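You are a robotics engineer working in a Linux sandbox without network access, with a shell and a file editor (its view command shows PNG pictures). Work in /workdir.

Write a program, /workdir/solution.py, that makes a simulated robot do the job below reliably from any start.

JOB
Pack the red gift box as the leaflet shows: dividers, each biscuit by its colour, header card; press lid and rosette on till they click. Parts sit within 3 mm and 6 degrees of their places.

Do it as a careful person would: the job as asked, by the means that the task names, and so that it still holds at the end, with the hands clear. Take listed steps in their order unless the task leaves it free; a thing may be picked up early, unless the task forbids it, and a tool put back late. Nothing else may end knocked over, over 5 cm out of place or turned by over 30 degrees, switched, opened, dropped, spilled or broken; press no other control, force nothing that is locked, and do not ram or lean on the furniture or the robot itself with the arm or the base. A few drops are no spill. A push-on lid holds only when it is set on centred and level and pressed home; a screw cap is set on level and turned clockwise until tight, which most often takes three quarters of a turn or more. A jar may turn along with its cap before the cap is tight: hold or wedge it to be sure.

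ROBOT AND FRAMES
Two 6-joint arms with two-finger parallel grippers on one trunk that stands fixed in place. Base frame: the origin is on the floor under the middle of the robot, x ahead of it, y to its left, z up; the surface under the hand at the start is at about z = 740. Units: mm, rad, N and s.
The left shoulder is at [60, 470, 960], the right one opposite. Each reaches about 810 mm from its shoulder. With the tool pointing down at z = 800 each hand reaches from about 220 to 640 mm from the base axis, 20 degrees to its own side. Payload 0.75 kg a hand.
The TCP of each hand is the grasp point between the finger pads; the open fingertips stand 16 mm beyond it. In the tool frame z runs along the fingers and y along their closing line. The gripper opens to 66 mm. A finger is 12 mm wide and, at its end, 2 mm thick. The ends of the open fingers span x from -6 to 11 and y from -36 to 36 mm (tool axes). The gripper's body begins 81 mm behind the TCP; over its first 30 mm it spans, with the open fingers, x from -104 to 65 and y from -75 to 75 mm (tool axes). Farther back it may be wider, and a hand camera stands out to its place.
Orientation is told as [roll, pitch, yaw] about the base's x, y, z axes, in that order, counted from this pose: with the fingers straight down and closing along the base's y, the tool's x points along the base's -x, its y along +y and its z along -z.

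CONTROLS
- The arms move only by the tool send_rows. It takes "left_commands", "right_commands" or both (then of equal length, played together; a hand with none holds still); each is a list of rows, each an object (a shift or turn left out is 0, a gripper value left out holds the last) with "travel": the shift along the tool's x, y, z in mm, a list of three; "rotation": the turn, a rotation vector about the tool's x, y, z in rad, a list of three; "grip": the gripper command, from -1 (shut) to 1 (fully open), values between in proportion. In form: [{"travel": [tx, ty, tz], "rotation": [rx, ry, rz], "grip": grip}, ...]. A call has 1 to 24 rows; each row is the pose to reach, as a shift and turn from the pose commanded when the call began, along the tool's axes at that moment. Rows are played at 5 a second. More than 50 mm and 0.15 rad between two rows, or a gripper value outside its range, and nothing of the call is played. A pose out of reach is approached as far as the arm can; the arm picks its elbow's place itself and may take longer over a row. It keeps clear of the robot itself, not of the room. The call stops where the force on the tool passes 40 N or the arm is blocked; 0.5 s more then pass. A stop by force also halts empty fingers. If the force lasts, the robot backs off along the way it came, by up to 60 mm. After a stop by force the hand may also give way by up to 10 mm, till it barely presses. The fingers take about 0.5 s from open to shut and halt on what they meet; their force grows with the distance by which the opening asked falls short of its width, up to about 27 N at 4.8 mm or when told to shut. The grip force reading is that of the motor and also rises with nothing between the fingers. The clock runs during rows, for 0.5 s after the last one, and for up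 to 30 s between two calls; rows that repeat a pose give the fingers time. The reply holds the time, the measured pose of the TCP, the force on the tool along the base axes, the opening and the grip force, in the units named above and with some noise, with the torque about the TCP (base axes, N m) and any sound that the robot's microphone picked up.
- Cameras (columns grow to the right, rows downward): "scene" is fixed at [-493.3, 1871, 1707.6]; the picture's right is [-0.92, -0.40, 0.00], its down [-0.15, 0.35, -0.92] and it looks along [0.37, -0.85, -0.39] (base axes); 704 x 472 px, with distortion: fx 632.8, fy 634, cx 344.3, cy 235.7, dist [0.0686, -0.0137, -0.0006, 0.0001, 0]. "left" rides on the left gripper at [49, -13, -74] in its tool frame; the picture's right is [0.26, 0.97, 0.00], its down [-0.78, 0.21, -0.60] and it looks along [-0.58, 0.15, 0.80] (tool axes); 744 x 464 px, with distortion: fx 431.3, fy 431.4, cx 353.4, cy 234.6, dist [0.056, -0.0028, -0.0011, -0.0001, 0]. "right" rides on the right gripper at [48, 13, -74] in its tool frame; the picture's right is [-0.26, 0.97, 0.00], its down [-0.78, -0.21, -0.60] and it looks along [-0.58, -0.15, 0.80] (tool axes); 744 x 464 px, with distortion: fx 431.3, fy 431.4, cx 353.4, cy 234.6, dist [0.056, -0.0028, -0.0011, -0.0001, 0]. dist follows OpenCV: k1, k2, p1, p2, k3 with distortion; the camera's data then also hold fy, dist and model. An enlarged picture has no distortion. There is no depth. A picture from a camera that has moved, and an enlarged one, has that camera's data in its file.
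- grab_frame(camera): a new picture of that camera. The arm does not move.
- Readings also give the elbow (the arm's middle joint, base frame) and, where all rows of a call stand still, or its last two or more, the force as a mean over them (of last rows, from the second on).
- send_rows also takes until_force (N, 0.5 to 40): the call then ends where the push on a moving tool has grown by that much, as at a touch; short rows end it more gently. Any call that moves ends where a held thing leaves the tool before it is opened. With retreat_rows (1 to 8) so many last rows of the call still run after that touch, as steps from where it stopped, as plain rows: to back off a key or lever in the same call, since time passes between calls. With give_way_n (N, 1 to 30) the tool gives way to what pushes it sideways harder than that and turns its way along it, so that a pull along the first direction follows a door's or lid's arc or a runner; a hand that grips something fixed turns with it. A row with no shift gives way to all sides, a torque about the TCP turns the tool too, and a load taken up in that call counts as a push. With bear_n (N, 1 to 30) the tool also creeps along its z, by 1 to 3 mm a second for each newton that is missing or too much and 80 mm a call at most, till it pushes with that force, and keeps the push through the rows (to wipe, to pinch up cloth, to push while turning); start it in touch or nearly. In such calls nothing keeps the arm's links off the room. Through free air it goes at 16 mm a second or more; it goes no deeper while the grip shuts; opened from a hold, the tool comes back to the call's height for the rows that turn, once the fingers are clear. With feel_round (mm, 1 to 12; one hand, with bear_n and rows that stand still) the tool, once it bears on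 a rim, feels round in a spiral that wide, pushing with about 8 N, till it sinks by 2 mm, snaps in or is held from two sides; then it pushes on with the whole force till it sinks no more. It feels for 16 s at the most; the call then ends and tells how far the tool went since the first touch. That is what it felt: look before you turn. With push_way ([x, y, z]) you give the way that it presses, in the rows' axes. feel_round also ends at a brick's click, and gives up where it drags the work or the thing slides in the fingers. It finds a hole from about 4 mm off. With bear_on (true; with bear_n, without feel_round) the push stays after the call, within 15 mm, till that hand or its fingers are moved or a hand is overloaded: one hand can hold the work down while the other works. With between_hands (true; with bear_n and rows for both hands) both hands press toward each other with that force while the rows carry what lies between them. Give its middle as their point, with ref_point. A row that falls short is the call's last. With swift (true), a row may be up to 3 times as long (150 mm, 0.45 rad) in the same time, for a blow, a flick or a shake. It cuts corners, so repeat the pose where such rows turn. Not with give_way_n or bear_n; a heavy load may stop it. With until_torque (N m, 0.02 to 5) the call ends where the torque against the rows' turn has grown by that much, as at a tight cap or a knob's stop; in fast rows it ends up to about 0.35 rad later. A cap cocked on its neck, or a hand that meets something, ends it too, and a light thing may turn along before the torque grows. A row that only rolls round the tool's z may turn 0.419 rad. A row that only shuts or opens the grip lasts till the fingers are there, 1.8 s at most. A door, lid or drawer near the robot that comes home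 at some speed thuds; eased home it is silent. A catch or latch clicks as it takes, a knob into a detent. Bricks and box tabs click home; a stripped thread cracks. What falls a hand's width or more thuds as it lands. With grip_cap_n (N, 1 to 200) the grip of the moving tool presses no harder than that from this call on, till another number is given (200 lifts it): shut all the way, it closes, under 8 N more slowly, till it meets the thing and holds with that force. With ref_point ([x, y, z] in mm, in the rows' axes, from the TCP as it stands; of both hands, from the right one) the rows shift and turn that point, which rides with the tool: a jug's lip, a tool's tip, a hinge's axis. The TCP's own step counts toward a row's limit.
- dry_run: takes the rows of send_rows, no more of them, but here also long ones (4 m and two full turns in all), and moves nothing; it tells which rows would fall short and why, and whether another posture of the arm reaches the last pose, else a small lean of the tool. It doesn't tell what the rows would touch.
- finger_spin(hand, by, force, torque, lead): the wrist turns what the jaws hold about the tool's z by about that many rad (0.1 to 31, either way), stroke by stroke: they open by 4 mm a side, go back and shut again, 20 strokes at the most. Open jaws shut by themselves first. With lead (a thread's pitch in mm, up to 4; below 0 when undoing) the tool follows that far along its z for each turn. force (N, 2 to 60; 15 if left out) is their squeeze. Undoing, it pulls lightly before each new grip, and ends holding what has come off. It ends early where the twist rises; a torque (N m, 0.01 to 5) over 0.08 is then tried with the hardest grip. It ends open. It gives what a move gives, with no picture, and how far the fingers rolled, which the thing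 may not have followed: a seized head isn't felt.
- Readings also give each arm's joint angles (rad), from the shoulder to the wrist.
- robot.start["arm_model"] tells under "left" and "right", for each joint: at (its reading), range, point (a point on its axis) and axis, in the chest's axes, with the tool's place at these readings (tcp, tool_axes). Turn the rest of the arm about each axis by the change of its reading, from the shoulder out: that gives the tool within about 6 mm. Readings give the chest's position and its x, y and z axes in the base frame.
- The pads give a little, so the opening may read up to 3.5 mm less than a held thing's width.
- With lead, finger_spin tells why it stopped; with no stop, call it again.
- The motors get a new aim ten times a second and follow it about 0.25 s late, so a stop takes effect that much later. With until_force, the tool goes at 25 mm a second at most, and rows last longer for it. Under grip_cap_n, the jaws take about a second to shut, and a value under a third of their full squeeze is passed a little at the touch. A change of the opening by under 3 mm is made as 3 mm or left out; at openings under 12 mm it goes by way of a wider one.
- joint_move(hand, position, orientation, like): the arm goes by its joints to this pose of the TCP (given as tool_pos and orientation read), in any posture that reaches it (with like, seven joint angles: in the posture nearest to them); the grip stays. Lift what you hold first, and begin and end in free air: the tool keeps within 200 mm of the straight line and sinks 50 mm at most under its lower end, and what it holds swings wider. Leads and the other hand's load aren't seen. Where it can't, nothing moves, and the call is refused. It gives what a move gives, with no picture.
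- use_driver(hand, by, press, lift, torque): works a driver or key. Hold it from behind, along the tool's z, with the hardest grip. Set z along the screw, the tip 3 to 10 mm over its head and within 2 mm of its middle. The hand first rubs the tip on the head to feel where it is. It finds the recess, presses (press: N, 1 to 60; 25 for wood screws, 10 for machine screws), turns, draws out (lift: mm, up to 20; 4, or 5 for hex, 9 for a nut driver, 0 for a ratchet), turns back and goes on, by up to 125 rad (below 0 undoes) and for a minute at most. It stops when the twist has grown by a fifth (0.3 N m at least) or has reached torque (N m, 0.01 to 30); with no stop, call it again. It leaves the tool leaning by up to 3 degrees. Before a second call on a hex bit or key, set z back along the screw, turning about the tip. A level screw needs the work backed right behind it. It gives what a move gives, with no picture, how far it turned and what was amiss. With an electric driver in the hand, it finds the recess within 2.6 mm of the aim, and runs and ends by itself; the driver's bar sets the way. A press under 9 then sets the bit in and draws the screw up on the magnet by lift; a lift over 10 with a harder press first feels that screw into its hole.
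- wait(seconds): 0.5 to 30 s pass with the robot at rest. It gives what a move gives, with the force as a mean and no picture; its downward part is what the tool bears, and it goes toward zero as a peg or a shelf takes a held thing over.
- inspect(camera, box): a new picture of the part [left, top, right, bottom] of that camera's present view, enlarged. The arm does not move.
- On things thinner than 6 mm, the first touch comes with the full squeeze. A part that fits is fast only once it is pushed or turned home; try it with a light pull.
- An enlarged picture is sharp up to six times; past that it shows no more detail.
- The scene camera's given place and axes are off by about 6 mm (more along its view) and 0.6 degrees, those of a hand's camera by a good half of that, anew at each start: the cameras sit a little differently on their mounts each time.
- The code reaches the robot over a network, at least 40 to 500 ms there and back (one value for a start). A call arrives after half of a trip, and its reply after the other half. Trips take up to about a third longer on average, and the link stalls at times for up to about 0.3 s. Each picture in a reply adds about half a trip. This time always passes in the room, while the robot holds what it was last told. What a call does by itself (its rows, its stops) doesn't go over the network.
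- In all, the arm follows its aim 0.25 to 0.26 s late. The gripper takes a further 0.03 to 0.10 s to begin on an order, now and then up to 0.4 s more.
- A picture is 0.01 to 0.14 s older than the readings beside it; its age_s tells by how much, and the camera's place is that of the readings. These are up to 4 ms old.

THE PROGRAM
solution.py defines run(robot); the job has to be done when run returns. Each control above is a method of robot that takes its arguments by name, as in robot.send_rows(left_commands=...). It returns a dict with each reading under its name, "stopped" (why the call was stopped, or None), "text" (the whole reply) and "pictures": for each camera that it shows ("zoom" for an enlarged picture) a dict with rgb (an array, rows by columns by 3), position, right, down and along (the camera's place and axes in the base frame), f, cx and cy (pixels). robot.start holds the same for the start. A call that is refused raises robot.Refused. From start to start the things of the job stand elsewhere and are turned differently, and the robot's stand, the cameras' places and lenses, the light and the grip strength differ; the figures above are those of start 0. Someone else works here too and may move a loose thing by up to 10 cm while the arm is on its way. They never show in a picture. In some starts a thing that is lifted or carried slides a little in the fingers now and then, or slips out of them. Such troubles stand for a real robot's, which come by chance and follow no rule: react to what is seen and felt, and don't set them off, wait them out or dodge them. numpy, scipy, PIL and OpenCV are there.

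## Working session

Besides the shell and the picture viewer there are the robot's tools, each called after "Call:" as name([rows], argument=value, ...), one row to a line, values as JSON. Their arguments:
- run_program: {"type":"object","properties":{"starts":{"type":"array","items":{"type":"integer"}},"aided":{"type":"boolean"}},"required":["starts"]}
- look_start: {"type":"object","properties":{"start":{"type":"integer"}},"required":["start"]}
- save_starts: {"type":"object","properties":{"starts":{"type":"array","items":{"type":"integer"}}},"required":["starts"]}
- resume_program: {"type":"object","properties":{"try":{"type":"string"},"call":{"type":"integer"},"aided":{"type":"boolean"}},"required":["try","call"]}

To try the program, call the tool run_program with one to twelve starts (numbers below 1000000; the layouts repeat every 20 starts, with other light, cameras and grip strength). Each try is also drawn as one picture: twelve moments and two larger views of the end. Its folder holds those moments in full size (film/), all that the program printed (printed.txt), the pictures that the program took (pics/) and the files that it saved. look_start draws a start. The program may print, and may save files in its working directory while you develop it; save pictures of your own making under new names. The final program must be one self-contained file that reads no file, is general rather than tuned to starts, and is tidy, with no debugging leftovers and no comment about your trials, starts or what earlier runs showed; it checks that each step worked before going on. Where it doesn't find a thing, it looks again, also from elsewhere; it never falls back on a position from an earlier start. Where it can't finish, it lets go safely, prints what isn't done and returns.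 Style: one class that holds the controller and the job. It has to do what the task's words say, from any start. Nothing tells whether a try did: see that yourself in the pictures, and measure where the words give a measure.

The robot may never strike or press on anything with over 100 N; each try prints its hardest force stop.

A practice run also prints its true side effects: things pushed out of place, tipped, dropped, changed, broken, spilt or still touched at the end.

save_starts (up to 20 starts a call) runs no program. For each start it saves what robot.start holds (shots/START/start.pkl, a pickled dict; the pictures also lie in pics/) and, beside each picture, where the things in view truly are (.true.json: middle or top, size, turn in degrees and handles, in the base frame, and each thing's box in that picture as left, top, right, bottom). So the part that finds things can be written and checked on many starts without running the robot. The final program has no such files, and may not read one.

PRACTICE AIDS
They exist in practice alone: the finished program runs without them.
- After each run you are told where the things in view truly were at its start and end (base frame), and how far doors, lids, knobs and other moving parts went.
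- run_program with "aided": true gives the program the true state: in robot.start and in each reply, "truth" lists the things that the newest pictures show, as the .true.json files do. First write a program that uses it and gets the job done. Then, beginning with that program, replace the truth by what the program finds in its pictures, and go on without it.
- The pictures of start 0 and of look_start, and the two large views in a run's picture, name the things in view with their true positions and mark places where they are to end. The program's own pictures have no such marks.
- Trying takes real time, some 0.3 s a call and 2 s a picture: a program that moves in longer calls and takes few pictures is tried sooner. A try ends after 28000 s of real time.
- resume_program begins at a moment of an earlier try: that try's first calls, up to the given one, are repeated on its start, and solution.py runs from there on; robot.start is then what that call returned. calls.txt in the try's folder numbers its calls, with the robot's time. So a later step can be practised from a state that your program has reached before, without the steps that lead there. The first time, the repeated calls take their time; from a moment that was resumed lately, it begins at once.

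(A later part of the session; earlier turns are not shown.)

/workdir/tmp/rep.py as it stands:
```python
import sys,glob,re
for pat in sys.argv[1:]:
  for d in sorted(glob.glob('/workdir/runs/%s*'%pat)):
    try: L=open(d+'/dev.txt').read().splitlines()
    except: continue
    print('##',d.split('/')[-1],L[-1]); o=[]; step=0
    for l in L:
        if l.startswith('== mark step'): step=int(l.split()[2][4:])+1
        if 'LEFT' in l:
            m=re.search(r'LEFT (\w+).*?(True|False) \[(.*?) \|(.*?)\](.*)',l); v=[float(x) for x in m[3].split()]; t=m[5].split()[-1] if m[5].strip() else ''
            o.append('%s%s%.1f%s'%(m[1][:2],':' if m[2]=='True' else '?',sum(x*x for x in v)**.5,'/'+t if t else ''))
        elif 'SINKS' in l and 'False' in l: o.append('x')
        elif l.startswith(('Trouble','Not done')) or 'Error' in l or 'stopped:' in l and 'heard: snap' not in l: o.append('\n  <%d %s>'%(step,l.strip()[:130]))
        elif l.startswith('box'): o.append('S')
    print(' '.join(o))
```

Call:
run_program(starts=[43,44,48,50,51,53,55,56,58,59], aided=true)

```text
start 43: the program ran to its end; ended at 1497 s after 781 calls; force stops 0; side effects: none; picture: runs/049_start43/film.png
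truly, at the start (base frame, mm): long divider middle [364.0, -350.0, 762.0], turned -90.0 degrees; long divider middle [396.0, -350.0, 762.0], turned -90.0 degrees; short divider middle [268.0, -350.0, 762.0], turned -90.0 degrees; short divider middle [300.0, -350.0, 762.0], turned -90.0 degrees; short divider middle [332.0, -350.0, 762.0], turned -90.0 degrees; iced biscuit middle [381.0, 205.0, 752.0], turned -128.0 degrees; iced biscuit middle [339.0, 63.0, 752.0], turned -33.0 degrees; iced biscuit middle [326.0, 128.0, 752.0], turned -16.0 degrees; iced biscuit middle [303.0, 262.0, 752.0], turned 45.0 degrees; iced biscuit middle [394.0, 142.0, 752.0], turned 37.0 degrees; iced biscuit middle [369.0, 270.0, 752.0], turned 174.0 degrees; iced biscuit middle [316.0, 193.0, 752.0], turned -35.0 degrees; iced biscuit middle [457.0, 152.0, 752.0], turned -82.0 degrees; iced biscuit middle [448.0, 216.0, 752.0], turned 138.0 degrees; iced biscuit middle [403.0, 72.0, 752.0], turned -102.0 degrees; iced biscuit middle [469.0, 84.0, 752.0], turned -110.0 degrees
truly, at the end (base frame, mm): long divider middle [467.0, -106.0, 758.0], turned -90.0 degrees; long divider middle [419.0, -105.0, 758.0], turned -90.0 degrees; short divider middle [443.0, -154.0, 758.0], turned 180.0 degrees; short divider middle [443.0, -57.0, 758.0], turned 180.0 degrees; short divider middle [443.0, -106.0, 758.0], turned 180.0 degrees; iced biscuit middle [396.0, -33.0, 752.0], turned -128.0 degrees; iced biscuit middle [394.0, -81.0, 752.0], turned -48.0 degrees; iced biscuit middle [395.0, -129.0, 752.0], turned -30.0 degrees; iced biscuit middle [443.0, -129.0, 752.0], turned 47.0 degrees; iced biscuit middle [444.0, -35.0, 752.0], turned 37.0 degrees; iced biscuit middle [492.0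, -33.0, 752.0], turned 69.0 degrees; iced biscuit middle [491.0, -81.0, 752.0], turned -63.0 degrees; iced biscuit middle [443.0, -177.0, 752.0], turned -96.0 degrees; iced biscuit middle [444.0, -81.0, 752.0], turned 139.0 degrees; iced biscuit middle [394.0, -178.0, 752.0], turned -118.0 degrees; iced biscuit middle [491.0, -130.0, 752.0], turned -125.0 degrees

start 44: the program ran to its end; ended at 1908 s after 912 calls; force stops 0; side effects: none; picture: runs/049_start44/film.png
truly, at the start (base frame, mm): long divider middle [364.0, -300.0, 762.0], turned -90.0 degrees; long divider middle [396.0, -300.0, 762.0], turned -90.0 degrees; short divider middle [268.0, -300.0, 762.0], turned -90.0 degrees; short divider middle [300.0, -300.0, 762.0], turned -90.0 degrees; short divider middle [332.0, -300.0, 762.0], turned -90.0 degrees; iced biscuit middle [353.0, 272.0, 752.0], turned -130.0 degrees; iced biscuit middle [306.0, 132.0, 752.0], turned -35.0 degrees; iced biscuit middle [295.0, 197.0, 752.0], turned -18.0 degrees; iced biscuit middle [277.0, 332.0, 752.0], turned 43.0 degrees; iced biscuit middle [364.0, 208.0, 752.0], turned 35.0 degrees; iced biscuit middle [344.0, 337.0, 752.0], turned 172.0 degrees; iced biscuit middle [287.0, 263.0, 752.0], turned -37.0 degrees; iced biscuit middle [427.0, 215.0, 752.0], turned -84.0 degrees; iced biscuit middle [420.0, 280.0, 752.0], turned 136.0 degrees; iced biscuit middle [369.0, 138.0, 752.0], turned -105.0 degrees; iced biscuit middle [436.0, 147.0, 752.0], turned -112.0 degrees
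truly, at the end (base frame, mm): long divider middle [464.0, -56.0, 758.0], turned -90.0 degrees; long divider middle [416.0, -57.0, 758.0], turned -90.0 degrees; short divider middle [440.0, -105.0, 758.0], turned 180.0 degrees; short divider middle [441.0, -56.0, 758.0], turned -180.0 degrees; short divider middle [440.0, -9.0, 758.0], turned -180.0 degrees; iced biscuit middle [393.0, 15.0, 752.0], turned -145.0 degrees; iced biscuit middle [306.0, 132.0, 752.0], turned -35.0 degrees; iced biscuit middle [440.0, -33.0, 752.0], turned -32.0 degrees; iced biscuit middle [392.0, -129.0, 752.0], turned 30.0 degrees; iced biscuit middle [393.0, -33.0, 752.0], turned 34.0 degrees; iced biscuit middle [489.0, 16.0, 752.0], turned -127.0 degrees; iced biscuit middle [391.0, -129.0, 768.0], turned -126.0 degrees; iced biscuit middle [441.0, -128.0, 752.0], turned 172.0 degrees; iced biscuit middle [392.0, -80.0, 752.0], turned 121.0 degrees; iced biscuit middle [440.0, -81.0, 752.0], turned -120.0 degrees; iced biscuit middle [436.0, 147.0, 752.0], turned -112.0 degrees

start 48: the program ran to its end; ended at 1664 s after 903 calls; force stops 0; side effects: none; picture: runs/049_start48/film.png
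truly, at the start (base frame, mm): long divider middle [414.0, -250.0, 762.0], turned -90.0 degrees; long divider middle [446.0, -250.0, 762.0], turned -90.0 degrees; short divider middle [318.0, -250.0, 762.0], turned -90.0 degrees; short divider middle [350.0, -250.0, 762.0], turned -90.0 degrees; short divider middle [382.0, -250.0, 762.0], turned -90.0 degrees; iced biscuit middle [432.0, 318.0, 752.0], turned -150.0 degrees; iced biscuit middle [339.0, 203.0, 752.0], turned -55.0 degrees; iced biscuit middle [352.0, 267.0, 752.0], turned -38.0 degrees; iced biscuit middle [382.0, 400.0, 752.0], turned 23.0 degrees; iced biscuit middle [420.0, 254.0, 752.0], turned 15.0 degrees; iced biscuit middle [446.0, 382.0, 752.0], turned 151.0 degrees; iced biscuit middle [367.0, 332.0, 752.0], turned -57.0 degrees; iced biscuit middle [482.0, 239.0, 752.0], turned -104.0 degrees; iced biscuit middle [498.0, 301.0, 752.0], turned 115.0 degrees; iced biscuit middle [401.0, 186.0, 752.0], turned -125.0 degrees; iced biscuit middle [467.0, 172.0, 752.0], turned -133.0 degrees
truly, at the end (base frame, mm): long divider middle [469.0, -5.0, 758.0], turned -90.0 degrees; long divider middle [517.0, -6.0, 758.0], turned -90.0 degrees; short divider middle [493.0, 43.0, 758.0], turned 180.0 degrees; short divider middle [493.0, -5.0, 758.0], turned 180.0 degrees; short divider middle [493.0, -53.0, 758.0], turned 180.0 degrees; iced biscuit middle [445.0, 67.0, 752.0], turned -166.0 degrees; iced biscuit middle [446.0, 18.0, 752.0], turned -56.0 degrees; iced biscuit middle [541.0, 67.0, 752.0], turned -24.0 degrees; iced biscuit middle [540.0, 18.0, 752.0], turned 97.0 degrees; iced biscuit middle [494.0, 66.0, 752.0], turned -1.0 degrees; iced biscuit middle [445.0, -30.0,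 752.0], turned 120.0 degrees; iced biscuit middle [491.0, -29.0, 752.0], turned 32.0 degrees; iced biscuit middle [542.0, -29.0, 752.0], turned -120.0 degrees; iced biscuit middle [493.0, 18.0, 752.0], turned 100.0 degrees; iced biscuit middle [444.0, -78.0, 752.0], turned -111.0 degrees; iced biscuit middle [494.0, -77.0, 752.0], turned -148.0 degrees

start 50: the program ran to its end; ended at 1789 s after 845 calls; force stops 0; side effects: none; picture: runs/049_start50/film.png
truly, at the start (base frame, mm): long divider middle [364.0, -400.0, 762.0], turned -90.0 degrees; long divider middle [396.0, -400.0, 762.0], turned -90.0 degrees; short divider middle [268.0, -400.0, 762.0], turned -90.0 degrees; short divider middle [300.0, -400.0, 762.0], turned -90.0 degrees; short divider middle [332.0, -400.0, 762.0], turned -90.0 degrees; iced biscuit middle [420.0, 199.0, 752.0], turned -127.0 degrees; iced biscuit middle [380.0, 56.0, 752.0], turned -32.0 degrees; iced biscuit middle [366.0, 120.0, 752.0], turned -15.0 degrees; iced biscuit middle [341.0, 254.0, 752.0], turned 46.0 degrees; iced biscuit middle [434.0, 135.0, 752.0], turned 38.0 degrees; iced biscuit middle [407.0, 263.0, 752.0], turned 175.0 degrees; iced biscuit middle [355.0, 185.0, 752.0], turned -34.0 degrees; iced biscuit middle [497.0, 146.0, 752.0], turned -81.0 degrees; iced biscuit middle [487.0, 210.0, 752.0], turned 139.0 degrees; iced biscuit middle [443.0, 65.0, 752.0], turned -101.0 degrees; iced biscuit middle [510.0, 78.0, 752.0], turned -109.0 degrees
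truly, at the end (base frame, mm): long divider middle [466.0, -156.0, 758.0], turned -90.0 degrees; long divider middle [418.0, -156.0, 758.0], turned -90.0 degrees; short divider middle [442.0, -204.0, 758.0], turned 180.0 degrees; short divider middle [441.0, -156.0, 758.0], turned -180.0 degrees; short divider middle [441.0, -108.0, 758.0], turned 180.0 degrees; iced biscuit middle [443.0, -228.0, 752.0], turned -157.0 degrees; iced biscuit middle [393.0, -130.0, 752.0], turned -47.0 degrees; iced biscuit middle [443.0, -179.0, 752.0], turned 15.0 degrees; iced biscuit middle [442.0, -84.0, 752.0], turned 38.0 degrees; iced biscuit middle [442.0, -132.0, 752.0], turned 145.0 degrees; iced biscuit middle [490.0, -132.0, 752.0], turned -63.0 degrees; iced biscuit middle [394.0, -83.0, 752.0], turned -81.0 degrees; iced biscuit middle [491.0, -83.0, 752.0], turned 93.0 degrees; iced biscuit middle [394.0, -227.0, 752.0], turned -27.0 degrees; iced biscuit middle [491.0, -179.0, 752.0], turned -140.0 degrees; iced biscuit middle [491.0, -228.0, 752.0], turned -111.0 degrees

start 51: the program ran to its end; ended at 1501 s after 756 calls; force stops 0; side effects: none; picture: runs/049_start51/film.png
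truly, at the start (base frame, mm): long divider middle [364.0, -300.0, 762.0], turned -90.0 degrees; long divider middle [396.0, -300.0, 762.0], turned -90.0 degrees; short divider middle [268.0, -300.0, 762.0], turned -90.0 degrees; short divider middle [300.0, -300.0, 762.0], turned -90.0 degrees; short divider middle [332.0, -300.0, 762.0], turned -90.0 degrees; iced biscuit middle [460.0, 257.0, 752.0], turned -139.0 degrees; iced biscuit middle [390.0, 126.0, 752.0], turned -44.0 degrees; iced biscuit middle [390.0, 192.0, 752.0], turned -27.0 degrees; iced biscuit middle [394.0, 328.0, 752.0], turned 34.0 degrees; iced biscuit middle [460.0, 192.0, 752.0], turned 26.0 degrees; iced biscuit middle [461.0, 323.0, 752.0], turned 163.0 degrees; iced biscuit middle [393.0, 258.0, 752.0], turned -46.0 degrees; iced biscuit middle [523.0, 189.0, 752.0], turned -93.0 degrees; iced biscuit middle [527.0, 253.0, 752.0], turned 126.0 degrees; iced biscuit middle [454.0, 122.0, 752.0], turned -114.0 degrees; iced biscuit middle [521.0, 120.0, 752.0], turned -122.0 degrees
truly, at the end (base frame, mm): long divider middle [466.0, -57.0, 758.0], turned -90.0 degrees; long divider middle [418.0, -57.0, 758.0], turned -90.0 degrees; short divider middle [441.0, -105.0, 758.0], turned -180.0 degrees; short divider middle [442.0, -8.0, 758.0], turned -180.0 degrees; short divider middle [442.0, -56.0, 758.0], turned -180.0 degrees; iced biscuit middle [394.0, 15.0, 752.0], turned -153.0 degrees; iced biscuit middle [393.0, -33.0, 752.0], turned -44.0 degrees; iced biscuit middle [490.0, 17.0, 752.0], turned -28.0 degrees; iced biscuit middle [393.0, -130.0, 752.0], turned -11.0 degrees; iced biscuit middle [490.0, -128.0, 752.0], turned -4.0 degrees; iced biscuit middle [441.0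, -33.0, 752.0], turned 133.0 degrees; iced biscuit middle [490.0, -33.0, 752.0], turned -152.0 degrees; iced biscuit middle [441.0, -129.0, 752.0], turned -108.0 degrees; iced biscuit middle [393.0, -81.0, 752.0], turned 112.0 degrees; iced biscuit middle [441.0, -81.0, 752.0], turned -114.0 degrees; iced biscuit middle [489.0, -81.0, 752.0], turned -136.0 degrees

start 53: the program ran to its end; ended at 1336 s after 663 calls; force stops 0; side effects: none; picture: runs/049_start53/film.png
truly, at the start (base frame, mm): long divider middle [364.0, -200.0, 762.0], turned -90.0 degrees; long divider middle [396.0, -200.0, 762.0], turned -90.0 degrees; short divider middle [268.0, -200.0, 762.0], turned -90.0 degrees; short divider middle [300.0, -200.0, 762.0], turned -90.0 degrees; short divider middle [332.0, -200.0, 762.0], turned -90.0 degrees; iced biscuit middle [404.0, 415.0, 752.0], turned -140.0 degrees; iced biscuit middle [333.0, 285.0, 752.0], turned -45.0 degrees; iced biscuit middle [333.0, 351.0, 752.0], turned -28.0 degrees; iced biscuit middle [339.0, 487.0, 752.0], turned 33.0 degrees; iced biscuit middle [403.0, 351.0, 752.0], turned 25.0 degrees; iced biscuit middle [405.0, 481.0, 752.0], turned 162.0 degrees; iced biscuit middle [337.0, 417.0, 752.0], turned -47.0 degrees; iced biscuit middle [467.0, 347.0, 752.0], turned -94.0 degrees; iced biscuit middle [471.0, 411.0, 752.0], turned 126.0 degrees; iced biscuit middle [396.0, 280.0, 752.0], turned -114.0 degrees; iced biscuit middle [464.0, 278.0, 752.0], turned -122.0 degrees
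truly, at the end (base frame, mm): long divider middle [419.0, 45.0, 758.0], turned -90.0 degrees; long divider middle [467.0, 46.0, 758.0], turned -90.0 degrees; short divider middle [443.0, -3.0, 758.0], turned -180.0 degrees; short divider middle [443.0, 94.0, 758.0], turned -180.0 degrees; short divider middle [443.0, 45.0, 758.0], turned -179.0 degrees; iced biscuit middle [396.0, 118.0, 752.0], turned -170.0 degrees; iced biscuit middle [443.0, 23.0, 752.0], turned -11.0 degrees; iced biscuit middle [443.0, 118.0, 752.0], turned -5.0 degrees; iced biscuit middle [442.0, 70.0, 752.0], turned 120.0 degrees; iced biscuit middle [490.0, 70.0, 752.0], turned -77.0 degrees; iced biscuit middle [443.0, -27.0, 752.0], turned -123.0 degrees; iced biscuit middle [491.0, 118.0, 752.0], turned 95.0 degrees; iced biscuit middle [395.0, -27.0, 752.0], turned -129.0 degrees; iced biscuit middle [490.0, 22.0, 752.0], turned -137.0 degrees; iced biscuit middle [491.0, -26.0, 752.0], turned -33.0 degrees; header card middle [531.0, 47.0, 779.0], turned -90.0 degrees

start 55: the program ran to its end; ended at 1636 s after 818 calls; force stops 1, the hardest at 40 N; side effects: none; picture: runs/049_start55/film.png
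truly, at the start (base frame, mm): long divider middle [414.0, -250.0, 762.0], turned -90.0 degrees; long divider middle [446.0, -250.0, 762.0], turned -90.0 degrees; short divider middle [318.0, -250.0, 762.0], turned -90.0 degrees; short divider middle [350.0, -250.0, 762.0], turned -90.0 degrees; short divider middle [382.0, -250.0, 762.0], turned -90.0 degrees; iced biscuit middle [465.0, 338.0, 752.0], turned -131.0 degrees; iced biscuit middle [415.0, 199.0, 752.0], turned -36.0 degrees; iced biscuit middle [405.0, 264.0, 752.0], turned -19.0 degrees; iced biscuit middle [390.0, 399.0, 752.0], turned 42.0 degrees; iced biscuit middle [474.0, 274.0, 752.0], turned 34.0 degrees; iced biscuit middle [457.0, 404.0, 752.0], turned 171.0 degrees; iced biscuit middle [399.0, 330.0, 752.0], turned -38.0 degrees; iced biscuit middle [538.0, 280.0, 752.0], turned -85.0 degrees; iced biscuit middle [532.0, 344.0, 752.0], turned 134.0 degrees; iced biscuit middle [478.0, 204.0, 752.0], turned -106.0 degrees; iced biscuit middle [545.0, 212.0, 752.0], turned -114.0 degrees
truly, at the end (base frame, mm): long divider middle [468.0, -6.0, 758.0], turned -90.0 degrees; long divider middle [516.0, -6.0, 758.0], turned -90.0 degrees; short divider middle [492.0, 42.0, 758.0], turned 180.0 degrees; short divider middle [492.0, -6.0, 758.0], turned 180.0 degrees; short divider middle [492.0, -54.0, 758.0], turned 180.0 degrees; iced biscuit middle [444.0, 65.0, 752.0], turned -161.0 degrees; iced biscuit middle [493.0, 66.0, 752.0], turned -36.0 degrees; iced biscuit middle [443.0, -31.0, 752.0], turned -35.0 degrees; iced biscuit middle [540.0, 18.0, 752.0], turned 117.0 degrees; iced biscuit middle [444.0, 17.0, 752.0], turned 19.0 degrees; iced biscuit middle [492.0, 18.0,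 752.0], turned 140.0 degrees; iced biscuit middle [491.0, -30.0, 752.0], turned 32.0 degrees; iced biscuit middle [540.0, -30.0, 752.0], turned -116.0 degrees; iced biscuit middle [541.0, 67.0, 752.0], turned 104.0 degrees; iced biscuit middle [444.0, -78.0, 752.0], turned -120.0 degrees; iced biscuit middle [491.0, -77.0, 752.0], turned -144.0 degrees

start 56: the program ran to its end; ended at 1962 s after 823 calls; force stops 0; side effects: none; picture: runs/049_start56/film.png
truly, at the start (base frame, mm): long divider middle [364.0, -300.0, 762.0], turned -90.0 degrees; long divider middle [396.0, -300.0, 762.0], turned -90.0 degrees; short divider middle [268.0, -300.0, 762.0], turned -90.0 degrees; short divider middle [300.0, -300.0, 762.0], turned -90.0 degrees; short divider middle [332.0, -300.0, 762.0], turned -90.0 degrees; iced biscuit middle [412.0, 308.0, 752.0], turned -126.0 degrees; iced biscuit middle [374.0, 165.0, 752.0], turned -31.0 degrees; iced biscuit middle [359.0, 229.0, 752.0], turned -14.0 degrees; iced biscuit middle [331.0, 362.0, 752.0], turned 47.0 degrees; iced biscuit middle [427.0, 245.0, 752.0], turned 39.0 degrees; iced biscuit middle [398.0, 373.0, 752.0], turned 176.0 degrees; iced biscuit middle [346.0, 294.0, 752.0], turned -33.0 degrees; iced biscuit middle [489.0, 257.0, 752.0], turned -80.0 degrees; iced biscuit middle [478.0, 320.0, 752.0], turned 140.0 degrees; iced biscuit middle [437.0, 175.0, 752.0], turned -101.0 degrees; iced biscuit middle [503.0, 190.0, 752.0], turned -108.0 degrees
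truly, at the end (base frame, mm): long divider middle [466.0, -55.0, 758.0], turned -90.0 degrees; long divider middle [418.0, -55.0, 758.0], turned -90.0 degrees; short divider middle [442.0, -103.0, 758.0], turned 180.0 degrees; short divider middle [442.0, -7.0, 758.0], turned 180.0 degrees; short divider middle [442.0, -55.0, 758.0], turned 180.0 degrees; iced biscuit middle [395.0, 18.0, 752.0], turned -154.0 degrees; iced biscuit middle [491.0, -126.0, 752.0], turned -45.0 degrees; iced biscuit middle [442.0, -30.0, 752.0], turned -30.0 degrees; iced biscuit middle [393.0, -128.0, 752.0], turned 3.0 degrees; iced biscuit middle [395.0, -32.0, 752.0], turned 25.0 degrees; iced biscuit middle [393.0, -79.0, 752.0], turned 146.0 degrees; iced biscuit middle [490.0, -30.0, 752.0], turned -152.0 degrees; iced biscuit middle [441.0, -126.0, 752.0], turned -108.0 degrees; iced biscuit middle [490.0, 17.0, 752.0], turned 110.0 degrees; iced biscuit middle [441.0, -78.0, 752.0], turned -120.0 degrees; iced biscuit middle [490.0, -78.0, 752.0], turned -137.0 degrees

start 58: the program ran to its end; ended at 1773 s after 872 calls; force stops 0; side effects: none; picture: runs/049_start58/film.png
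truly, at the start (base frame, mm): long divider middle [464.0, -250.0, 762.0], turned -90.0 degrees; long divider middle [496.0, -250.0, 762.0], turned -90.0 degrees; short divider middle [368.0, -250.0, 762.0], turned -90.0 degrees; short divider middle [400.0, -250.0, 762.0], turned -90.0 degrees; short divider middle [432.0, -250.0, 762.0], turned -90.0 degrees; iced biscuit middle [483.0, 343.0, 752.0], turned -128.0 degrees; iced biscuit middle [441.0, 201.0, 752.0], turned -33.0 degrees; iced biscuit middle [428.0, 266.0, 752.0], turned -16.0 degrees; iced biscuit middle [405.0, 400.0, 752.0], turned 45.0 degrees; iced biscuit middle [496.0, 279.0, 752.0], turned 37.0 degrees; iced biscuit middle [471.0, 408.0, 752.0], turned 174.0 degrees; iced biscuit middle [417.0, 331.0, 752.0], turned -35.0 degrees; iced biscuit middle [559.0, 289.0, 752.0], turned -82.0 degrees; iced biscuit middle [550.0, 353.0, 752.0], turned 138.0 degrees; iced biscuit middle [504.0, 209.0, 752.0], turned -103.0 degrees; iced biscuit middle [570.0, 221.0, 752.0], turned -110.0 degrees
truly, at the end (base frame, mm): long divider middle [518.0, -5.0, 758.0], turned -90.0 degrees; long divider middle [566.0, -5.0, 758.0], turned -90.0 degrees; short divider middle [542.0, -5.0, 758.0], turned 0.0 degrees; short divider middle [542.0, -53.0, 758.0], turned 180.0 degrees; short divider middle [542.0, 43.0, 758.0], turned 0.0 degrees; iced biscuit middle [495.0, 68.0, 752.0], turned -143.0 degrees; iced biscuit middle [495.0, 17.0, 752.0], turned -33.0 degrees; iced biscuit middle [543.0, 19.0, 752.0], turned 44.0 degrees; iced biscuit middle [589.0, 18.0, 752.0], turned 134.0 degrees; iced biscuit middle [542.0, 67.0, 752.0], turned 22.0 degrees; iced biscuit middle [590.0, 67.0, 752.0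], turned -141.0 degrees; iced biscuit middle [542.0, -29.0, 752.0], turned 55.0 degrees; iced biscuit middle [542.0, -77.0, 752.0], turned -23.0 degrees; iced biscuit middle [494.0, -30.0, 752.0], turned 107.0 degrees; iced biscuit middle [493.0, -78.0, 752.0], turned -43.0 degrees; iced biscuit middle [589.0, -29.0, 752.0], turned -65.0 degrees

start 59: the program ran to its end; ended at 1803 s after 962 calls; force stops 3, the hardest at 40 N; side effects: none; picture: runs/049_start59/film.png
truly, at the start (base frame, mm): long divider middle [414.0, -250.0, 762.0], turned -90.0 degrees; long divider middle [446.0, -250.0, 762.0], turned -90.0 degrees; short divider middle [318.0, -250.0, 762.0], turned -90.0 degrees; short divider middle [350.0, -250.0, 762.0], turned -90.0 degrees; short divider middle [382.0, -250.0, 762.0], turned -90.0 degrees; iced biscuit middle [426.0, 349.0, 752.0], turned -113.0 degrees; iced biscuit middle [421.0, 201.0, 752.0], turned -18.0 degrees; iced biscuit middle [392.0, 261.0, 752.0], turned -1.0 degrees; iced biscuit middle [336.0, 385.0, 752.0], turned 60.0 degrees; iced biscuit middle [455.0, 291.0, 752.0], turned 52.0 degrees; iced biscuit middle [398.0, 409.0, 752.0], turned -171.0 degrees; iced biscuit middle [366.0, 321.0, 752.0], turned -20.0 degrees; iced biscuit middle [513.0, 316.0, 752.0], turned -67.0 degrees; iced biscuit middle [489.0, 376.0, 752.0], turned 152.0 degrees; iced biscuit middle [480.0, 225.0, 752.0], turned -88.0 degrees; iced biscuit middle [542.0, 254.0, 752.0], turned -96.0 degrees
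truly, at the end (base frame, mm): long divider middle [515.0, -5.0, 758.0], turned -90.0 degrees; long divider middle [466.0, -5.0, 758.0], turned -90.0 degrees; short divider middle [490.0, 42.0, 758.0], turned -180.0 degrees; short divider middle [490.0, -53.0, 758.0], turned -180.0 degrees; short divider middle [490.0, -6.0, 758.0], turned -180.0 degrees; iced biscuit middle [443.0, 67.0, 752.0], turned -144.0 degrees; iced biscuit middle [540.0, -77.0, 752.0], turned -53.0 degrees; iced biscuit middle [442.0, -30.0, 752.0], turned -16.0 degrees; iced biscuit middle [539.0, 19.0, 752.0], turned 150.0 degrees; iced biscuit middle [491.0, 65.0, 752.0], turned 37.0 degrees; iced biscuit middle [539.0, 67.0, 752.0], turned 173.0 degrees; iced biscuit middle [489.0, -29.0, 752.0], turned 69.0 degrees; iced biscuit middle [490.0, -78.0, 752.0], turned -8.0 degrees; iced biscuit middle [491.0, 18.0, 752.0], turned 122.0 degrees; iced biscuit middle [443.0, -78.0, 752.0], turned -103.0 degrees; iced biscuit middle [538.0, -28.0, 752.0], turned -51.0 degrees
```

```bash
cd /workdir; python tmp/rep.py 049; python tmp/fin.py 049
```

```text
## 049_start43 calls 781 views 245 cpu 164
S S lo:0.4 lo:0.4 sh:0.8/0.7 sh:0.9/0.3 sh:0.6/0.6 br:0.3/1.1 pi:1.2/1.1 gr:1.3/0.7 wh:1.4/1.4 pi:1.3/1.6 gr:1.0/0.4 wh:1.6/0.4 br:1.8/0.4 gr:1.2/1.1 wh:1.2/0.2 br:1.1/1.2 pi:0.8/47.3 ca:0.7 li:1.0 ro:1.0 ro:1.0
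## 049_start44 calls 912 views 314 cpu 224
S lo:0.2 lo:0.1 sh:0.4/0.5 sh:1.7/0.2 sh:1.7/0.4 br:0.8/1.0 pi:0.8/0.9 gr:1.1/1.0 
  <8 call 386 send_rows stopped: stopped in row 5 (right hand): the held thing left the tool; the commanded pose is now the measured on> 
  <8 Trouble: the biscuit is not between the fingers> S wh:7.5/0.5 pi:0.8/47.0 gr:0.9/0.4 wh:0.5/0.5 br:1.9/0.9 gr:0.5/1.0 S S S S S S S S S S 
  <14 Trouble: no biscuit could be brought to its place> 
  <14 Not done: white biscuit, brown biscuit, pink biscuit, card, lid, rosette>
## 049_start48 calls 903 views 244 cpu 180
S S lo:0.5 lo:0.4 sh:0.3/0.1 sh:2.8/0.3 sh:0.0/1.0 br:0.9/0.4 pi:2.3/1.9 gr:1.1/0.7 wh:1.4/0.7 pi:1.2/1.1 gr:0.8/0.4 wh:1.4/1.7 br:2.0/2.3 gr:1.0/1.2 wh:1.0/1.4 br:1.5/1.8 pi:1.2/46.2 ca:1.2 li:0.5 ro:1.3 ro:1.1
## 049_start50 calls 845 views 252 cpu 216
S S lo:0.4 lo:0.4 sh:0.7/0.2 sh:1.1/0.2 sh:1.7/0.6 br:0.4/0.4 pi:1.4/1.9 gr:0.6/0.3 wh:0.6/0.4 pi:0.5/0.4 gr:0.6/0.4 wh:0.6/1.2 br:1.1/1.0 gr:0.2/0.0 wh:5.0/0.1 br:1.3/1.5 pi:0.7/46.9 ca:0.7 li:2.4 ro:1.7 ro:1.3
## 049_start51 calls 756 views 242 cpu 172
S S lo:0.5 lo:0.3 sh:2.0/0.1 sh:0.9/0.0 sh:1.0/0.4 br:1.1/1.0 pi:0.6/1.2 gr:0.4/0.3 wh:1.7/0.3 pi:1.2/46.9 gr:0.9/1.0 wh:0.9/0.4 br:1.3/0.4 gr:0.8/1.8 wh:0.5/0.7 br:1.6/0.2 pi:0.9/0.6 ca:1.6 li:0.5 ro:1.9 ro:1.6
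## 049_start53 calls 663 views 220 cpu 103
S lo:0.3 lo:1.3 sh:0.5/0.0 sh:0.8/0.8 sh:0.4/0.0 br:0.8/1.9 pi:1.1/1.4 gr:0.7/1.0 wh:2.4/1.4 pi:0.5/0.8 gr:1.1/1.0 wh:0.5/1.0 br:0.5/1.0 gr:0.1/0.1 wh:1.7/0.1 br:1.3/1.4 pi:0.1/49.1 ca:1.1 li:0.4 ro:2.2 ro:0.5
## 049_start55 calls 818 views 247 cpu 159
S lo:0.4 lo:0.2 sh:0.5/0.2 sh:1.4/0.3 sh:0.9/0.2 br:1.5/1.4 pi:1.4/1.0 gr:0.4/0.2 wh:1.1/1.4 pi:1.2/1.3 gr:0.3/0.0 wh:1.5/1.0 br:0.8/1.1 gr:0.3/0.6 wh:0.7/0.4 br:0.9/0.3 pi:0.8/48.2 ca:2.2 
  <18 call 656 send_rows stopped: stopped in row 1 (right hand): the force on the tool passed its limit at 40 N (the readings are from a> li:1.1 x 
  <19 Trouble: the right arm cannot reach along its way> 
  <19 call 699 send_rows stopped: None | right hand out of reach, approached as far as the arm can: row 5 (row 5: the arm is stretched; > 
  <19 Trouble: the right arm cannot reach its goal> 
  <19 call 701 send_rows stopped: None | right hand out of reach, approached as far as the arm can: row 4 (row 4: the arm is stretched; > 
  <19 Trouble: the right arm cannot reach its goal> 
  <19 call 703 send_rows stopped: None | right hand out of reach, approached as far as the arm can: row 4 (row 4: the arm is stretched; > 
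  <19 Trouble: the right arm cannot reach along its way> 
  <19 Trouble: the right arm cannot reach its goal> 
  <19 call 759 send_rows stopped: None | right hand out of reach, approached as far as the arm can: row 4 (row 4: the arm is stretched; > 
  <19 Trouble: the right arm cannot reach its goal> 
  <19 call 761 send_rows stopped: None | right hand out of reach, approached as far as the arm can: row 5 (row 5: the arm is stretched; > ro:2.7 ro:1.8
## 049_start56 calls 823 views 235 cpu 171
S lo:0.2 lo:0.5 sh:0.4/0.1 sh:1.1/0.3 sh:0.3/0.6 br:0.3/1.9 pi:1.7/1.9 gr:0.6/1.2 wh:1.8/0.2 pi:0.5/46.3 gr:0.9/1.0 wh:1.4/1.0 br:1.8/0.8 gr:0.7/1.4 wh:1.1/1.0 br:1.0/0.4 
  <16 call 650 send_rows stopped: stopped in row 11 (left hand): the held thing left the tool; the commanded pose is now the measured on> 
  <16 Trouble: the left arm met something on its way> 
  <16 Trouble: the biscuit is not between the fingers> S pi:1.4/1.5 ca:1.0 li:0.8 ro:0.9
## 049_start58 calls 872 views 267 cpu 283
S lo:1.2 lo:1.5 
  <2 Trouble: the short divider is not where it was> S 
  <2 Trouble: the short divider is not where it was> S sh:0.4/0.3 sh:0.9/1.0 sh:0.6/0.2 br:2.2/1.2 pi:2.5/2.4 gr:0.7/0.4 wh:0.7/0.6 pi:2.2/2.0 gr:1.1/1.2 wh:0.6/0.2 br:1.2/1.2 gr:2.1/1.4 wh:0.4/1.4 br:1.6/1.8 S pi:0.9/48.2 
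  <17 Trouble: no finger gets at the biscuit> 
  <17 Trouble: no finger gets at the biscuit> 
  <17 Trouble: no finger gets at the biscuit> 
  <17 Trouble: no finger gets at the biscuit> ca:1.7 li:0.5 ro:1.5 ro:0.7
## 049_start59 calls 962 views 253 cpu 159
S lo:0.3 lo:0.5 x sh:0.2/0.2 sh:1.5/0.1 sh:0.4/0.5 br:1.0/0.7 pi:0.6/47.4 gr:0.8/1.9 wh:3.0/2.0 pi:2.1/2.3 gr:0.4/0.9 wh:0.7/0.8 br:1.2/0.5 gr:0.8/0.6 wh:1.0/0.3 br:1.0/1.3 pi:2.4/2.4 ca:0.1 li:0.9 
  <19 call 827 send_rows stopped: stopped in row 3 (right hand): the force on the tool passed its limit at 40 N (the readings are from a> x 
  <19 Trouble: the right arm cannot reach along its way> 
  <19 Trouble: the right arm cannot reach its goal> 
  <19 Trouble: the right arm cannot reach its goal> 
  <19 call 842 joint_move stopped: stopped (right hand): the force on the tool passed its limit at 40 N (the readings are from after the> ro:1.2 ro:1.2
runs/049_start43 11 [1.8 1.3 1.2 1.2] div 0.6 strokes 0
runs/049_start48 11 [1.9 1.4 1.4 1.3] div 0.7 strokes 1
runs/049_start50 11 [2.1 1.7 1.7 1.7] div 0.6 strokes 0
runs/049_start51 11 [1.6 1.6 0.9 0.9] div 0.8 strokes 0
runs/049_start53 11 [1.6 1.3 1.2 1.1] div 0.6 strokes 0
runs/049_start55 11 [1.5 1.4 1.2 1.2] div 0.2 strokes 0
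runs/049_start56 11 [1.9 1.7 1.6 1.5] div 0.2 strokes 0
runs/049_start58 11 [2.4 1.4 1.4 1.2] div 0.2 strokes 2
runs/049_start59 11 [2.3 1.7 1.6 1.5] div 0.8 strokes 2
99 rms [0.8 0.8] mean [0.03 0.06] [(1.5, 18), (2, 3), (2.5, 0), (3, 0)]
{'name': 'long divider', 'centre': [515.0, -5.0, 758.0], 'size': [190.0, 2.0, 28.0], 'yaw': -90.0, 'tilt': 0, 'foot_top_z': [744.0, 772.0]} {'name': 'iced biscuit', 'centre': [540.0, -77.0, 752.0], 'size': [37.0, 37.0, 16.0], 'yaw': -53.0, 'tilt': 0, 'foot_top_z': [744.0, 760.0]}
```

```bash
cd /workdir; wc -l runs/049_start44/dev.txt; cat runs/049_start44/printed.txt | head -30; grep -n -i -E "biscuit" runs/049_start44/dev.txt | head -120
```

```text
380 runs/049_start44/dev.txt
152:PICK biscuit brown left cost 1.6 at [353.24 270.27]  to [-48.  72.  12.] offset 0.0 tilt 0.15 call 250 view 94
169:PICK biscuit pink left cost 2.0 at [363.74 208.77]  to [-48.  24.  12.] offset 0.0 tilt 0.30 call 274 view 101
189:PICK biscuit green left cost 2.8 at [422.24 276.27]  to [-48. -24.  12.] offset 0.0 tilt 0.30 call 313 view 108
206:PICK biscuit white left cost 3.1 at [276.74 328.77]  to [-169.65  101.75    8.  ] offset 0.0 tilt 0.00 call 353 view 117
217:PICK biscuit white right cost 2.2 at [271.62  43.92]  to [-48. -72.  12.] offset 0.0 tilt 0.00 call 368 view 118
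231:Trouble: the biscuit is not between the fingers
234:PICK biscuit white left cost 3.2 at [285.74 258.27]  to [-133.75  101.53    8.  ] offset 0.0 tilt 0.00 call 405 view 128
245:PICK biscuit white right cost 2.2 at [307.43  43.68]  to [-48. -72.  12.] offset 0.0 tilt 0.15 call 421 view 129
262:PICK biscuit pink left cost 1.8 at [413.24 343.77]  to [ 0. 72. 12.] offset 0.0 tilt 0.15 call 448 view 136
279:PICK biscuit green left cost 2.4 at [296.24 192.27]  to [ 0. 24. 12.] offset 0.0 tilt 0.30 call 479 view 143
296:PICK biscuit white right cost 3.2 at [371.24 133.77]  to [  0. -24.  12.] offset 0.0 tilt 0.60 call 506 view 150
313:PICK biscuit brown left cost 3.2 at [428.24 213.27]  to [-133.91  101.76    8.  ] offset 0.0 tilt 0.00 call 538 view 159
324:PICK biscuit brown right cost 2.2 at [307.41  43.97]  to [  0. -72.  12.] offset 0.0 tilt 0.15 call 554 view 160
341:PICK biscuit green left cost 3.1 at [342.74 336.27]  to [48. 72. 12.] offset 0.0 tilt 0.30 call 581 view 167
378:Trouble: no biscuit could be brought to its place
379:Not done: white biscuit, brown biscuit, pink biscuit, card, lid, rosette
```

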